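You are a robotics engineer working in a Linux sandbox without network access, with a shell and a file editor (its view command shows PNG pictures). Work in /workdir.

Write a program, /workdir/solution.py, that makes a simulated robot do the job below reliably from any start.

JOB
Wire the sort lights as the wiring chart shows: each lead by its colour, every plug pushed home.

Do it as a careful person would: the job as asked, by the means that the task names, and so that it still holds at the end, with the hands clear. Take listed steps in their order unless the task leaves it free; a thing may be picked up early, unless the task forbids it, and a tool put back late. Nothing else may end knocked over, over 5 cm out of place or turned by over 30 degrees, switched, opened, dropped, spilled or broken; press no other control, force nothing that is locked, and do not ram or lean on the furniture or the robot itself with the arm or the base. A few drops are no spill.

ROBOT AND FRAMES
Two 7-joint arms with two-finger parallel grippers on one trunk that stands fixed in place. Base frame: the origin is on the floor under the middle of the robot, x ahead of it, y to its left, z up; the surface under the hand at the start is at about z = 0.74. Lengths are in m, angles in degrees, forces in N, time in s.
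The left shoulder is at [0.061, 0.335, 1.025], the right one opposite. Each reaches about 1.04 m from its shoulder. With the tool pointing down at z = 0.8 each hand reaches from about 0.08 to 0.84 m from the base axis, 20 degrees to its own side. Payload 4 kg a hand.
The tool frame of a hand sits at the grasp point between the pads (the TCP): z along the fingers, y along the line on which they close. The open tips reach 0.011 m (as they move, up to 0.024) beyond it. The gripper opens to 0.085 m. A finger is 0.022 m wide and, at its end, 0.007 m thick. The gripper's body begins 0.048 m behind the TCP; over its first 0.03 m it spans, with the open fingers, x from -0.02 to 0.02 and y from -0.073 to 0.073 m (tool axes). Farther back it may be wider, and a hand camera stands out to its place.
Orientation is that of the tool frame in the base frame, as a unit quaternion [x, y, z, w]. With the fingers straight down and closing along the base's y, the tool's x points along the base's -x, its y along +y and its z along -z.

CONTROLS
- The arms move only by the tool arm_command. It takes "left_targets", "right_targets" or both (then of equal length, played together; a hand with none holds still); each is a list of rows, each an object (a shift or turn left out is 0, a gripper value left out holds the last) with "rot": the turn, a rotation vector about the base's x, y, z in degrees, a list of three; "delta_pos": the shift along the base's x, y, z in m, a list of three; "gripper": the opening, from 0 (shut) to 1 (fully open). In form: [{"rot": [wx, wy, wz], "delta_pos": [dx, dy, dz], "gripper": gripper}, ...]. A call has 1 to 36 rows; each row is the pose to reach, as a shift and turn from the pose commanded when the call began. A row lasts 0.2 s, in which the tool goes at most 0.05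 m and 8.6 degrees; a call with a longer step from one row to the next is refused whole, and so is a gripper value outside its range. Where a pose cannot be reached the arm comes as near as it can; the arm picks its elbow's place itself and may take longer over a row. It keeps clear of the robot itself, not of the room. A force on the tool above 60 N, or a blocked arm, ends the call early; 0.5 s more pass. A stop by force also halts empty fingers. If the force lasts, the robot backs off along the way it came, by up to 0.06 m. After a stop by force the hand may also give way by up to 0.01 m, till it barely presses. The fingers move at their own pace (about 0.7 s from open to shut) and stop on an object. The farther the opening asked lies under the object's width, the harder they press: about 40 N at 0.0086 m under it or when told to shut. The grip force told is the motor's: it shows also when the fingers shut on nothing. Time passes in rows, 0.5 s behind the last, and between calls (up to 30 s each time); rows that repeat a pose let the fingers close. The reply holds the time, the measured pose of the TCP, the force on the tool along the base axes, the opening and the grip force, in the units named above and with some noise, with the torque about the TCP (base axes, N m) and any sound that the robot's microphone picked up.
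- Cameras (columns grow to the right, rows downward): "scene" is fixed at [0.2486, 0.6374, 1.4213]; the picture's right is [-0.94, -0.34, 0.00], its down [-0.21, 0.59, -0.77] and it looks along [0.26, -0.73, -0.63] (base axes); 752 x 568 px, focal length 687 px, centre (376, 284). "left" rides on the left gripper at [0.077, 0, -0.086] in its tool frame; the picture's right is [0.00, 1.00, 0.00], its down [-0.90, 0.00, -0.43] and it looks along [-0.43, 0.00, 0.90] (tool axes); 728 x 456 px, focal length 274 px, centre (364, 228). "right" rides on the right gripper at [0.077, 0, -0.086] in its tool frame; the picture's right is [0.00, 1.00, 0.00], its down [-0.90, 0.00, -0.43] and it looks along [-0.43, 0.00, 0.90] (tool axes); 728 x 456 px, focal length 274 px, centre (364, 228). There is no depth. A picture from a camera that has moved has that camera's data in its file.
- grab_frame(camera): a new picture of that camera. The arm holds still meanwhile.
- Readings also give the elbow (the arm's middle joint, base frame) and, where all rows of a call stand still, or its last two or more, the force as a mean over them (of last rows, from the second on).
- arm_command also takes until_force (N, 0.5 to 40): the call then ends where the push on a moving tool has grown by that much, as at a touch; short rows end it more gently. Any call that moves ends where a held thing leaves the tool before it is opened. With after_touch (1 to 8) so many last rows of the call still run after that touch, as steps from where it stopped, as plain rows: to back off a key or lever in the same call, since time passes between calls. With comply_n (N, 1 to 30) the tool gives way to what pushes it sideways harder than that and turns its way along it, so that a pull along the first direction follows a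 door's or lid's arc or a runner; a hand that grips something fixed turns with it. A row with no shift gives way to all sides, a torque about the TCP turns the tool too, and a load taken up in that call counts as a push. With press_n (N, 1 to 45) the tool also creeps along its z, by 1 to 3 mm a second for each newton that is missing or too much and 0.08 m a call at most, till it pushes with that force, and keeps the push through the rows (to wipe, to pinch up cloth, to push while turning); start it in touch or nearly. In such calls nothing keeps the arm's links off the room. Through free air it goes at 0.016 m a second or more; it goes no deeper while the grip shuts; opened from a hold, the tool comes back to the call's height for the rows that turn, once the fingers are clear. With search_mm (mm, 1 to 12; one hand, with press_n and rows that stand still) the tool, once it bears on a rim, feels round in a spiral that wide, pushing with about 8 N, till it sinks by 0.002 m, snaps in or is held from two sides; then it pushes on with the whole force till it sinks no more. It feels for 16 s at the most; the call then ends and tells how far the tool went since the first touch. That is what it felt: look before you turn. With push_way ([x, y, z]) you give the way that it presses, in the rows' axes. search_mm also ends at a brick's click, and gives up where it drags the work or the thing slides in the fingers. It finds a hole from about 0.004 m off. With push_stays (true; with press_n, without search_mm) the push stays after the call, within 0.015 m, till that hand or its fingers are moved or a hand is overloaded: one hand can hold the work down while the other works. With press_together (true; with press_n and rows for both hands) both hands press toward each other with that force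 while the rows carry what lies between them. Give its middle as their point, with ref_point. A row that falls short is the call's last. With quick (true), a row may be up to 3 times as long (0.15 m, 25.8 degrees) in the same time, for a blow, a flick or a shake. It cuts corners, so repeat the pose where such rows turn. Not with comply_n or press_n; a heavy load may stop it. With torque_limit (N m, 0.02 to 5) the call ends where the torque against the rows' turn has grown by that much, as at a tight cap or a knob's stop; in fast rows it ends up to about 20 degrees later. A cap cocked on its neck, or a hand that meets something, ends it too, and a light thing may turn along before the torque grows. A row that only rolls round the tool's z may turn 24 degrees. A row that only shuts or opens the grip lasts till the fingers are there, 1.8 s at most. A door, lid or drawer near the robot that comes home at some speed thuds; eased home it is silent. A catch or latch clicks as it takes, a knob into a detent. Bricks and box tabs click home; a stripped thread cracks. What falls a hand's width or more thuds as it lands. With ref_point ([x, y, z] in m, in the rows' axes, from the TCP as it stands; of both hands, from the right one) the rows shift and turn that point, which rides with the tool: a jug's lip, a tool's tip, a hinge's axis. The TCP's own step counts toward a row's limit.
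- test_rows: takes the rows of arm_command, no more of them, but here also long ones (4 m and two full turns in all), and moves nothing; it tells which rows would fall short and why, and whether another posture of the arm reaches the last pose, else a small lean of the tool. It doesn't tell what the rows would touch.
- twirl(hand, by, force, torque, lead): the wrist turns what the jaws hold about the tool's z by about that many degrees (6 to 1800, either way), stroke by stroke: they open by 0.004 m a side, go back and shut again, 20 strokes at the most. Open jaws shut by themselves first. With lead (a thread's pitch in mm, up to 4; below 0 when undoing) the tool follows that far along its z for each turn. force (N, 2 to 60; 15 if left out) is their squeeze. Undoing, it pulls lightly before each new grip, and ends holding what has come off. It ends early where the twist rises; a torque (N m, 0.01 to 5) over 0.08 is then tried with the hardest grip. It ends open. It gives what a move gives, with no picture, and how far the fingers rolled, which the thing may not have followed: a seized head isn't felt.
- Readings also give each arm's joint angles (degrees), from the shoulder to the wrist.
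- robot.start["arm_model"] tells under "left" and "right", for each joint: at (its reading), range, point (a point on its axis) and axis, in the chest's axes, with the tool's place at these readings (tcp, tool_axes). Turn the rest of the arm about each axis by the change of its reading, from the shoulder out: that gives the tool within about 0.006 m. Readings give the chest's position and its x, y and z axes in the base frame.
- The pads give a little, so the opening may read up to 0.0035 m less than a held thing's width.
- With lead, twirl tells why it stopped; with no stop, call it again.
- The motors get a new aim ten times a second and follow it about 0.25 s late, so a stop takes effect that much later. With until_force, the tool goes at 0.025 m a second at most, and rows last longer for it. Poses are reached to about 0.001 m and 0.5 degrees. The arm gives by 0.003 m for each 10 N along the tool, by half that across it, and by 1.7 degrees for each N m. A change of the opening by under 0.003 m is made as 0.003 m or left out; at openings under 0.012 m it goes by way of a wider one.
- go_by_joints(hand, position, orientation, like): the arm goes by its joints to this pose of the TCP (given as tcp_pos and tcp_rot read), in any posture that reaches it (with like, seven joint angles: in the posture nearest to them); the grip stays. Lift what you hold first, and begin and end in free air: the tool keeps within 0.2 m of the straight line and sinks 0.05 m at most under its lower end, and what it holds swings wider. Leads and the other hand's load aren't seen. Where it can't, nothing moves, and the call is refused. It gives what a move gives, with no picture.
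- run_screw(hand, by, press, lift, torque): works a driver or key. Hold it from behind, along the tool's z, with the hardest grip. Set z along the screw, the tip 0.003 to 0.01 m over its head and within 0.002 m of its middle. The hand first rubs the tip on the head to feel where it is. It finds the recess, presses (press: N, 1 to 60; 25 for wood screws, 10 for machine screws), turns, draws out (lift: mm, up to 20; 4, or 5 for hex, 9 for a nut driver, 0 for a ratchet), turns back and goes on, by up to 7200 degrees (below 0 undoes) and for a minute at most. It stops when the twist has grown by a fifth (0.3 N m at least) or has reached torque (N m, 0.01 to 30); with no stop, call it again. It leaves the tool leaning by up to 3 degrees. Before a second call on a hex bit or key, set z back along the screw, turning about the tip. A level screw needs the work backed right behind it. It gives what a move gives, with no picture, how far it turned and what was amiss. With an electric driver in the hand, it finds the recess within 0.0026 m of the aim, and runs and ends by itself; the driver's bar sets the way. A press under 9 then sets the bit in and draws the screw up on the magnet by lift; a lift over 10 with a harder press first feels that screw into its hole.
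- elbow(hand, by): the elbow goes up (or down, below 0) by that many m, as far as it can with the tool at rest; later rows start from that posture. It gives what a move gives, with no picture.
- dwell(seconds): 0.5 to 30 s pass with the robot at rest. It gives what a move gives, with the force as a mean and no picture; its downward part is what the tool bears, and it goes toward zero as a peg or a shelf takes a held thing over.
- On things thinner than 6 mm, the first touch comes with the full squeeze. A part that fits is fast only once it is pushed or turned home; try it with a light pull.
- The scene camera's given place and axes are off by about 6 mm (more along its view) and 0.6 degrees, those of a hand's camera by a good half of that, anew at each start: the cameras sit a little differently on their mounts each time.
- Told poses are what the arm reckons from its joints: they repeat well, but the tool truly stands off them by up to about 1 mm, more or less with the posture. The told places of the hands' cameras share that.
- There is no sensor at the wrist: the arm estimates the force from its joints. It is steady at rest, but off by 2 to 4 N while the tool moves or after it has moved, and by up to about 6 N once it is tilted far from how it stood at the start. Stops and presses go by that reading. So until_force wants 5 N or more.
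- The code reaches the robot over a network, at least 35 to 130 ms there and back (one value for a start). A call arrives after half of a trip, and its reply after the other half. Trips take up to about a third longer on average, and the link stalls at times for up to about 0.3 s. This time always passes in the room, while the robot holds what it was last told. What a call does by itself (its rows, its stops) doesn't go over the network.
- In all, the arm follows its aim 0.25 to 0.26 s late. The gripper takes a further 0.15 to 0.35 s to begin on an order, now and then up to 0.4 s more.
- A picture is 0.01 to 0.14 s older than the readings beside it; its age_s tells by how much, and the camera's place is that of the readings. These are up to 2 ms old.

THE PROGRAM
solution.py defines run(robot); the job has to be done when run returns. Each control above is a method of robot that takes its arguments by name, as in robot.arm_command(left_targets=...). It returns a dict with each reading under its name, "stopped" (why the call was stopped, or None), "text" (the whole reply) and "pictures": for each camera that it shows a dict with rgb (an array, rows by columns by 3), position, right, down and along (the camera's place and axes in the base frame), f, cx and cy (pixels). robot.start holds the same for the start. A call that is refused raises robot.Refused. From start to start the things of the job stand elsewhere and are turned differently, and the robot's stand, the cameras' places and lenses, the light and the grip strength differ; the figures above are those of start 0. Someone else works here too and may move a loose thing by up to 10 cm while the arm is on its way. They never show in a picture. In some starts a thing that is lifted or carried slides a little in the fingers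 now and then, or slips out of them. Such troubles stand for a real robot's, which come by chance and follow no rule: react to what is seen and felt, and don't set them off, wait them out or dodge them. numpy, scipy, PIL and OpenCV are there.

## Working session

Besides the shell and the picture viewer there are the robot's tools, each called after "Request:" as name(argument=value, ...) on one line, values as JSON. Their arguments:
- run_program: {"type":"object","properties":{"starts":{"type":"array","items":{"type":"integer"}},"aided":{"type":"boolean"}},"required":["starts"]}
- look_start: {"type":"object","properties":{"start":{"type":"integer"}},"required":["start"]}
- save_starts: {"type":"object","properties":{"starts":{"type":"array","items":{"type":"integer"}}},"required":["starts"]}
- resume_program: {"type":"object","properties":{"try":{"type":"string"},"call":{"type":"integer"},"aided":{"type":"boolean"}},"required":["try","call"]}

Start 0 reads:
clock: 0.0
left_tcp_pos: [0.4398, 0.1351, 1.1022]
left_tcp_rot: [0.0, 1.0, 0.0, 0.0]
left_wrist_force: [0.0, 0.0, 0.0]
left_torque: [0.0, 0.0, 0.0]
left_gripper_width: 0.085
left_grip_force: 0.1
left_joint angles: [7.7, 17.8, -27.6, 77.0, 8.1, 87.2, 145.4]
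left_elbow: [0.1852, 0.319, 1.426]
right_tcp_pos: [0.4259, -0.1725, 1.1151]
right_tcp_rot: [0.0, 1.0, 0.0, 0.0]
right_wrist_force: [0.0, 0.0, 0.0]
right_torque: [0.0, 0.0, 0.0]
right_gripper_width: 0.085
right_grip_force: 0.2
right_joint angles: [-7.4, 15.5, -41.5, 79.7, 10.2, 88.5, 146.7]
right_elbow: [0.1668, -0.3509, 1.4311]
chest position: [-0.0, -0.0001, 1.0248]
chest axes: [[1.0, -0.0002, 0.0], [0.0002, 1.0, 0.0], [0.0, 0.0, 1.0]]
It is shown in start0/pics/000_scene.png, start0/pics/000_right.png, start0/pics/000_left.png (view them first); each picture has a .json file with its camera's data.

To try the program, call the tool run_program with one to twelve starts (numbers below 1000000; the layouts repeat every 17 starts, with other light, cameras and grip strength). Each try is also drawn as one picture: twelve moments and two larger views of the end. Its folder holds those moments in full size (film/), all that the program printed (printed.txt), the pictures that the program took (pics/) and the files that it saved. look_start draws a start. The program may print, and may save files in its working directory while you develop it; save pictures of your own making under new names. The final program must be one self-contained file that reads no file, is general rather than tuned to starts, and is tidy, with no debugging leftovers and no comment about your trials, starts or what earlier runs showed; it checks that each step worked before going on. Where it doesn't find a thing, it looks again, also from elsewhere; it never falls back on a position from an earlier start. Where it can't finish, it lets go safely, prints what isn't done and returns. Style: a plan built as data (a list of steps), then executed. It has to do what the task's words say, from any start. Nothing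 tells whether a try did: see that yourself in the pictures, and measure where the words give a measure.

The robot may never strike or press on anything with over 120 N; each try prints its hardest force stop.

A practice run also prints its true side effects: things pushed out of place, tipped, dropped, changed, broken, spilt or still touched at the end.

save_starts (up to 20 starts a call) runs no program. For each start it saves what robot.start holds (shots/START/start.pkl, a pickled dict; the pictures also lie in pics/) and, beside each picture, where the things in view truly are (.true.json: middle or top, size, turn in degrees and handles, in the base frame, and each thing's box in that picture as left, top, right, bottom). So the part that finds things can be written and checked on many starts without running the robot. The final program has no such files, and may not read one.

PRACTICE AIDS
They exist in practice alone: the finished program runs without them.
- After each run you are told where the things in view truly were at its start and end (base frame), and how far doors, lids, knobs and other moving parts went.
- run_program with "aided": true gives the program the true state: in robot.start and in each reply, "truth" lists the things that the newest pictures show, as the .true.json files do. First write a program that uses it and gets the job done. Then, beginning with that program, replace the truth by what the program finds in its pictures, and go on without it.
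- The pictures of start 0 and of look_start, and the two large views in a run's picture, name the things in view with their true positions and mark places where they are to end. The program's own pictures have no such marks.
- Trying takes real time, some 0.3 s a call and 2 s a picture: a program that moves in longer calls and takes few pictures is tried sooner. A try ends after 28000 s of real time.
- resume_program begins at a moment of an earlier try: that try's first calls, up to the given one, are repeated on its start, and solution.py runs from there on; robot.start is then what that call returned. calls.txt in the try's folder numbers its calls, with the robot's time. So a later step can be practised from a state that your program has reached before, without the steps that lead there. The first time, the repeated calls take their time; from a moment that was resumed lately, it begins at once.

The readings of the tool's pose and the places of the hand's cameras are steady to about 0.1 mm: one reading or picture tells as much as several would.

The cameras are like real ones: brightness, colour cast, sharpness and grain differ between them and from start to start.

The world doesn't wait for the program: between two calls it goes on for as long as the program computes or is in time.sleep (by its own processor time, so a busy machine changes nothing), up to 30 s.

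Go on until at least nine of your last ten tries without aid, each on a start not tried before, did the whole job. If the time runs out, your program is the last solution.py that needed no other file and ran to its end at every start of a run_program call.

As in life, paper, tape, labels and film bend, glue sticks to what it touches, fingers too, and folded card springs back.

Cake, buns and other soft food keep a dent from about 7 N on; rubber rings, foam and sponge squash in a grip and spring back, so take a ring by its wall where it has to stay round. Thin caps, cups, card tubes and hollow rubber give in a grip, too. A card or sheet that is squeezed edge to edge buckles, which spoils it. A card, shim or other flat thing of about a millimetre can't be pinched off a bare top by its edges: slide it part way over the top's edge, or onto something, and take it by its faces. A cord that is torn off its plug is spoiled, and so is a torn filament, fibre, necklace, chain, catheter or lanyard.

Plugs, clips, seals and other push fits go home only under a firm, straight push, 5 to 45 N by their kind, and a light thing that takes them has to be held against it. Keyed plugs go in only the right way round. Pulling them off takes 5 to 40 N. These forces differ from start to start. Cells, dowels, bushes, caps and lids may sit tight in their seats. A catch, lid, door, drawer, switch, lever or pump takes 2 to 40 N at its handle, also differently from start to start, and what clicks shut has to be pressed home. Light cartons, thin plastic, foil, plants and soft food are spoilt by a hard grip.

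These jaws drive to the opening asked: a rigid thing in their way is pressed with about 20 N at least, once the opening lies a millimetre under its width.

```bash
cd /workdir; ls -laR . | head -50; cat start0/pics/*.json; nproc; free -g; python3 -V
```

```text
.:
total 16
drwxr-xr-x  4 agent agent 4096 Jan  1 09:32 .
drwxr-xr-x 22 root  root  4096 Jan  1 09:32 ..
drwxr-xr-x  2 agent agent 4096 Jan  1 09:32 pics
drwxr-xr-x  3 agent agent 4096 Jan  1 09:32 start0

./pics:
total 8
drwxr-xr-x 2 agent agent 4096 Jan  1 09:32 .
drwxr-xr-x 4 agent agent 4096 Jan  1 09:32 ..

./start0:
total 12
drwxr-xr-x 3 agent agent 4096 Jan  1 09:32 .
drwxr-xr-x 4 agent agent 4096 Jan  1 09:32 ..
drwxr-xr-x 2 agent agent 4096 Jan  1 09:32 pics

./start0/pics:
total 1476
drwxr-xr-x 2 agent agent   4096 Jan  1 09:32 .
drwxr-xr-x 3 agent agent   4096 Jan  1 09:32 ..
-rw-r--r-- 1 agent agent    189 Jan  1  1970 000_left.json
-rw-r--r-- 1 agent agent 484712 Jan  1  1970 000_left.png
-rw-r--r-- 1 agent agent    195 Jan  1  1970 000_right.json
-rw-r--r-- 1 agent agent 388184 Jan  1  1970 000_right.png
-rw-r--r-- 1 agent agent    195 Jan  1  1970 000_scene.json
-rw-r--r-- 1 agent agent 612572 Jan  1  1970 000_scene.png
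{"position": [0.3626, 0.1349, 1.1885], "right": [0.0, 1.0, -0.0005], "down": [0.9028, 0.0002, 0.43], "along": [0.43, -0.0004, -0.9028], "f": 274.5, "cx": 364.0, "cy": 228.0, "age_s": 0.036}{"position": [0.3486, -0.1718, 1.2018], "right": [-0.0007, 1.0, 0.001], "down": [0.9025, 0.0002, 0.4307], "along": [0.4307, 0.0013, -0.9025], "f": 274.5, "cx": 364.0, "cy": 228.0, "age_s": 0.026}{"position": [0.2486, 0.6374, 1.4213], "right": [-0.941, -0.3384, 0.0], "down": [-0.214, 0.595, -0.7747], "along": [0.2621, -0.729, -0.6323], "f": 686.7, "cx": 376.0, "cy": 284.0, "age_s": 0.049}2
               total        used        free      shared  buff/cache   available
Mem:               3           0           3           0           0           3
Swap:              0           0           0
Python 3.13.15
```

View /workdir/start0/pics/000_scene.png

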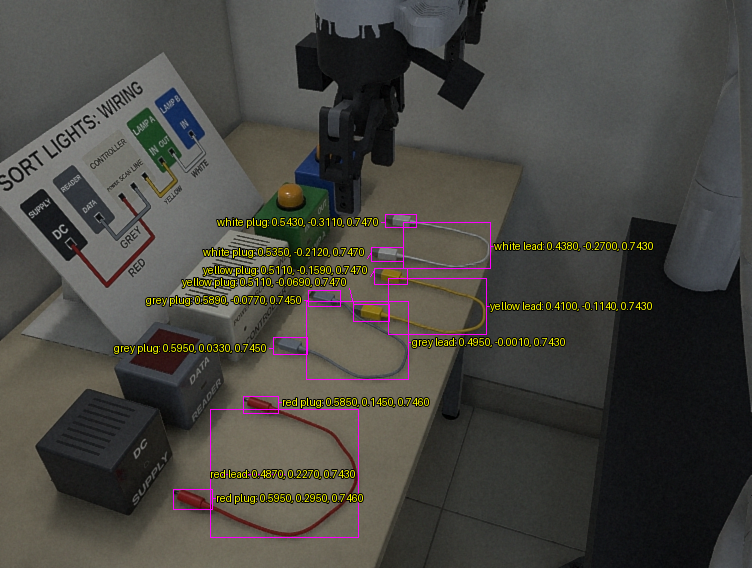

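View /workdir/start0/pics/000_right.png

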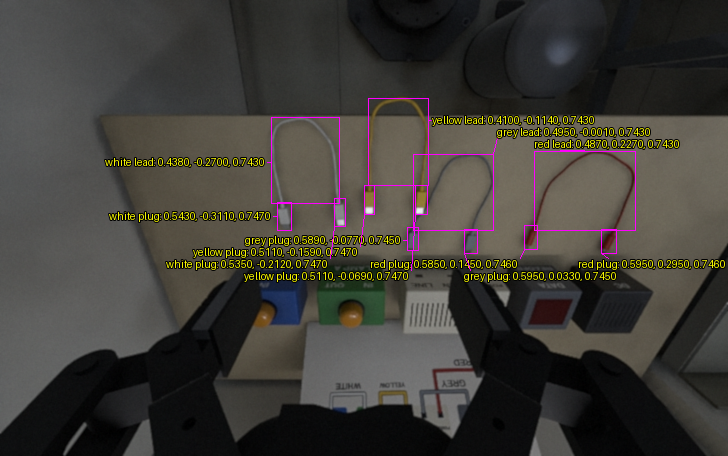

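View /workdir/start0/pics/000_left.png

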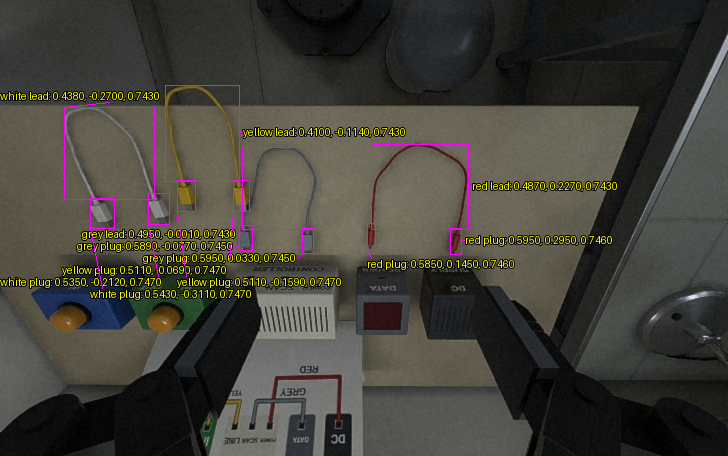

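Request:
save_starts(starts=[0,1,2,3,4,5,6,7,8,9,10,11,12,13,14,15,16])

```text
shots/0: start.pkl, pics/000_scene.true.json, pics/000_right.true.json, pics/000_left.true.json
shots/1: start.pkl, pics/000_scene.true.json, pics/000_right.true.json, pics/000_left.true.json
shots/2: start.pkl, pics/000_scene.true.json, pics/000_right.true.json, pics/000_left.true.json
shots/3: start.pkl, pics/000_scene.true.json, pics/000_right.true.json, pics/000_left.true.json
shots/4: start.pkl, pics/000_scene.true.json, pics/000_right.true.json, pics/000_left.true.json
shots/5: start.pkl, pics/000_scene.true.json, pics/000_right.true.json, pics/000_left.true.json
shots/6: start.pkl, pics/000_scene.true.json, pics/000_right.true.json, pics/000_left.true.json
shots/7: start.pkl, pics/000_scene.true.json, pics/000_right.true.json, pics/000_left.true.json
shots/8: start.pkl, pics/000_scene.true.json, pics/000_right.true.json, pics/000_left.true.json
shots/9: start.pkl, pics/000_scene.true.json, pics/000_right.true.json, pics/000_left.true.json
shots/10: start.pkl, pics/000_scene.true.json, pics/000_right.true.json, pics/000_left.true.json
shots/11: start.pkl, pics/000_scene.true.json, pics/000_right.true.json, pics/000_left.true.json
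shots/12: start.pkl, pics/000_scene.true.json, pics/000_right.true.json, pics/000_left.true.json
shots/13: start.pkl, pics/000_scene.true.json, pics/000_right.true.json, pics/000_left.true.json
shots/14: start.pkl, pics/000_scene.true.json, pics/000_right.true.json, pics/000_left.true.json
shots/15: start.pkl, pics/000_scene.true.json, pics/000_right.true.json, pics/000_left.true.json
shots/16: start.pkl, pics/000_scene.true.json, pics/000_right.true.json, pics/000_left.true.json
```

```bash
cd /workdir; ls -R shots/0; cat shots/0/pics/000_scene.true.json; echo; python3 -c "
import pickle
s=pickle.load(open('shots/0/start.pkl','rb'))
for k,v in s.items():
    if k=='pictures':
        for c,p in v.items(): print(c,{a:(b if a!='rgb' else b.shape) for a,b in p.items()})
    else: print(k,v)
"; pip list 2>/dev/null
```

```text
shots/0:
pics
start.pkl

shots/0/pics:
000_left.json
000_left.png
000_left.true.json
000_right.json
000_right.png
000_right.true.json
000_scene.json
000_scene.png
000_scene.true.json
{"time_s": 0.0, "things": [{"name": "red lead", "centre": [0.487, 0.227, 0.743], "corners": [[0.572, 0.297, 0.746], [0.463, 0.289, 0.742], [0.444, 0.184, 0.742], [0.563, 0.147, 0.746]], "top_z": 0.746, "box": [210, 409, 358, 537]}, {"name": "red plug", "centre": [0.595, 0.295, 0.746], "size": [0.013, 0.013, 0.05], "yaw": -94.0, "tilt": 90, "foot_top_z": [0.74, 0.753], "box": [173, 489, 212, 509]}, {"name": "red plug", "centre": [0.585, 0.145, 0.746], "size": [0.013, 0.013, 0.05], "yaw": -94.0, "tilt": 90, "foot_top_z": [0.74, 0.753], "box": [243, 396, 278, 413]}, {"name": "grey lead", "centre": [0.495, -0.001, 0.743], "corners": [[0.572, 0.034, 0.745], [0.453, 0.042, 0.742], [0.441, -0.019, 0.742], [0.567, -0.076, 0.745]], "top_z": 0.745, "box": [306, 301, 408, 379]}, {"name":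 "grey plug", "centre": [0.595, 0.033, 0.745], "size": [0.017, 0.011, 0.049], "yaw": -93.0, "tilt": 90, "foot_top_z": [0.74, 0.751], "box": [273, 337, 307, 354]}, {"name": "grey plug", "centre": [0.589, -0.077, 0.745], "size": [0.017, 0.011, 0.049], "yaw": -93.0, "tilt": 90, "foot_top_z": [0.74, 0.751], "box": [308, 290, 340, 306]}, {"name": "yellow lead", "centre": [0.41, -0.114, 0.743], "corners": [[0.486, -0.159, 0.747], [0.487, -0.069, 0.747], [0.36, -0.089, 0.742], [0.363, -0.148, 0.742]], "top_z": 0.747, "box": [388, 278, 486, 334]}, {"name": "yellow plug", "centre": [0.511, -0.069, 0.747], "size": [0.017, 0.014, 0.053], "yaw": -90.0, "tilt": 90, "foot_top_z": [0.74, 0.754], "box": [353, 304, 389, 321]}, {"name": "yellow plug", "centre": [0.511, -0.159, 0.747], "size": [0.017, 0.014, 0.053], "yaw": -90.0, "tilt": 90, "foot_top_z": [0.74, 0.754], "box": [374, 268, 407, 284]}, {"name": "white lead", "centre": [0.438, -0.27, 0.743], "corners": [[0.518, -0.313, 0.747], [0.51, -0.214, 0.747], [0.387, -0.247, 0.742], [0.391, -0.307, 0.742]], "top_z": 0.747, "box": [403, 222, 490, 268]}, {"name": "white plug", "centre": [0.535, -0.212, 0.747], "size": [0.017, 0.014, 0.053], "yaw": -85.0, "tilt": 90, "foot_top_z": [0.74, 0.754], "box": [371, 247, 403, 261]}, {"name": "white plug", "centre": [0.543, -0.311, 0.747], "size": [0.017, 0.014, 0.053], "yaw": -85.0, "tilt": 90, "foot_top_z": [0.74, 0.754], "box": [385, 214, 416, 227]}]}
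stopped None
text clock: 0.0
left_tcp_pos: [0.4398, 0.1351, 1.1022]
left_tcp_rot: [0.0, 1.0, 0.0, 0.0]
left_wrist_force: [0.0, 0.0, 0.0]
left_torque: [0.0, 0.0, 0.0]
left_gripper_width: 0.085
left_grip_force: 0.1
left_joint angles: [7.7, 17.8, -27.6, 77.0, 8.1, 87.2, 145.4]
left_elbow: [0.1852, 0.319, 1.426]
right_tcp_pos: [0.4259, -0.1725, 1.1151]
right_tcp_rot: [0.0, 1.0, 0.0, 0.0]
right_wrist_force: [0.0, 0.0, 0.0]
right_torque: [0.0, 0.0, 0.0]
right_gripper_width: 0.085
right_grip_force: 0.2
right_joint angles: [-7.4, 15.5, -41.5, 79.7, 10.2, 88.5, 146.7]
right_elbow: [0.1668, -0.3509, 1.4311]
chest position: [-0.0, -0.0001, 1.0248]
chest axes: [[1.0, -0.0002, 0.0], [0.0002, 1.0, 0.0], [0.0, 0.0, 1.0]]
clock 0.0
left_tcp_pos [0.4398, 0.1351, 1.1022]
left_tcp_rot [0.0, 1.0, 0.0, 0.0]
left_wrist_force [0.0, 0.0, 0.0]
left_torque [0.0, 0.0, 0.0]
left_gripper_width 0.085
left_grip_force 0.1
left_joint angles [7.7, 17.8, -27.6, 77.0, 8.1, 87.2, 145.4]
left_elbow [0.1852, 0.319, 1.426]
right_tcp_pos [0.4259, -0.1725, 1.1151]
right_tcp_rot [0.0, 1.0, 0.0, 0.0]
right_wrist_force [0.0, 0.0, 0.0]
right_torque [0.0, 0.0, 0.0]
right_gripper_width 0.085
right_grip_force 0.2
right_joint angles [-7.4, 15.5, -41.5, 79.7, 10.2, 88.5, 146.7]
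right_elbow [0.1668, -0.3509, 1.4311]
chest position [-0.0, -0.0001, 1.0248]
chest axes [[1.0, -0.0002, 0.0], [0.0002, 1.0, 0.0], [0.0, 0.0, 1.0]]
scene {'position': array([0.2486, 0.6374, 1.4213]), 'right': array([-0.941 , -0.3384,  0.    ]), 'down': array([-0.214 ,  0.595 , -0.7747]), 'along': array([ 0.2621, -0.729 , -0.6323]), 'f': 686.7, 'cx': 376.0, 'cy': 284.0, 'age_s': 0.049, 'rgb': (568, 752, 3)}
right {'position': array([ 0.3486, -0.1718,  1.2018]), 'right': array([-7.e-04,  1.e+00,  1.e-03]), 'down': array([9.025e-01, 2.000e-04, 4.307e-01]), 'along': array([ 0.4307,  0.0013, -0.9025]), 'f': 274.5, 'cx': 364.0, 'cy': 228.0, 'age_s': 0.026, 'rgb': (456, 728, 3)}
left {'position': array([0.3626, 0.1349, 1.1885]), 'right': array([ 0.e+00,  1.e+00, -5.e-04]), 'down': array([9.028e-01, 2.000e-04, 4.300e-01]), 'along': array([ 4.300e-01, -4.000e-04, -9.028e-01]), 'f': 274.5, 'cx': 364.0, 'cy': 228.0, 'age_s': 0.036, 'rgb': (456, 728, 3)}
arm_model {'left': {'at': [7.73, 17.76, -27.63, 76.99, 8.11, 87.17, 145.36], 'range': [[-175.0, 175.0], [-126.0, 126.0], [-175.0, 175.0], [2.0, 145.0], [-175.0, 175.0], [-117.0, 117.0], [-175.0, 175.0]], 'point': [[0.06, 0.33, -0.1284], [0.0607, 0.3353, 0.0], [0.1252, 0.333, 0.2004], [0.1852, 0.3192, 0.4016], [0.353, 0.1957, 0.3923], [0.4399, 0.1354, 0.3871], [0.4398, 0.1351, 0.2197]], 'axis': [[0.0, 0.0, -1.0], [0.1344, 0.9909, 0.0], [0.3023, -0.041, 0.9523], [0.5568, 0.8185, -0.1415], [0.8219, -0.5676, -0.049], [0.5682, 0.8229, -0.0006], [-0.0001, -0.0006, -1.0]], 'slides': [False, False, False, False, False, False, False], 'tcp': [0.4398, 0.135, 0.0776], 'tool_axes': [[-1.0, -0.0002, 0.0001], [-0.0002, 1.0, -0.0006], [-0.0001, -0.0006, -1.0]]}, 'right': {'at': [-7.4, 15.53, -41.54, 79.7, 10.22, 88.52, 146.69], 'range': [[-175.0, 175.0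], [-126.0, 126.0], [-175.0, 175.0], [2.0, 145.0], [-175.0, 175.0], [-117.0, 117.0], [-175.0, 175.0]], 'point': [[0.06, -0.33, -0.1284], [0.0593, -0.3353, 0.0], [0.1144, -0.3489, 0.2027], [0.1668, -0.3509, 0.4065], [0.3374, -0.2311, 0.4024], [0.4258, -0.1727, 0.3998], [0.4258, -0.1725, 0.2323]], 'axis': [[0.0, 0.0, 1.0], [0.1287, 0.9917, 0.0], [-0.2656, 0.0345, -0.9635], [-0.5373, 0.8245, 0.1776], [-0.8351, -0.5495, 0.025], [-0.5497, 0.8354, 0.0003], [-0.0006, -0.0007, 1.0]], 'slides': [False, False, False, False, False, False, False], 'tcp': [0.4259, -0.1724, 0.0903], 'tool_axes': [[-1.0, -0.0007, -0.0006], [-0.0007, 1.0, 0.0007], [0.0006, 0.0007, -1.0]]}}
```

```bash
cd /workdir; mkdir -p v; python3 -c "
from PIL import Image
import numpy as np
for g in range(3):
    ims=[Image.open(f'shots/{i}/pics/000_scene.png').convert('RGB') for i in range(g*6,min(17,g*6+6))]
    W,H=ims[0].size
    m=Image.new('RGB',(W*3,H*2))
    for k,im in enumerate(ims): m.paste(im,((k%3)*W,(k//3)*H))
    m.save(f'v/scenes{g}.png')
"
```

```text
(no output)
```

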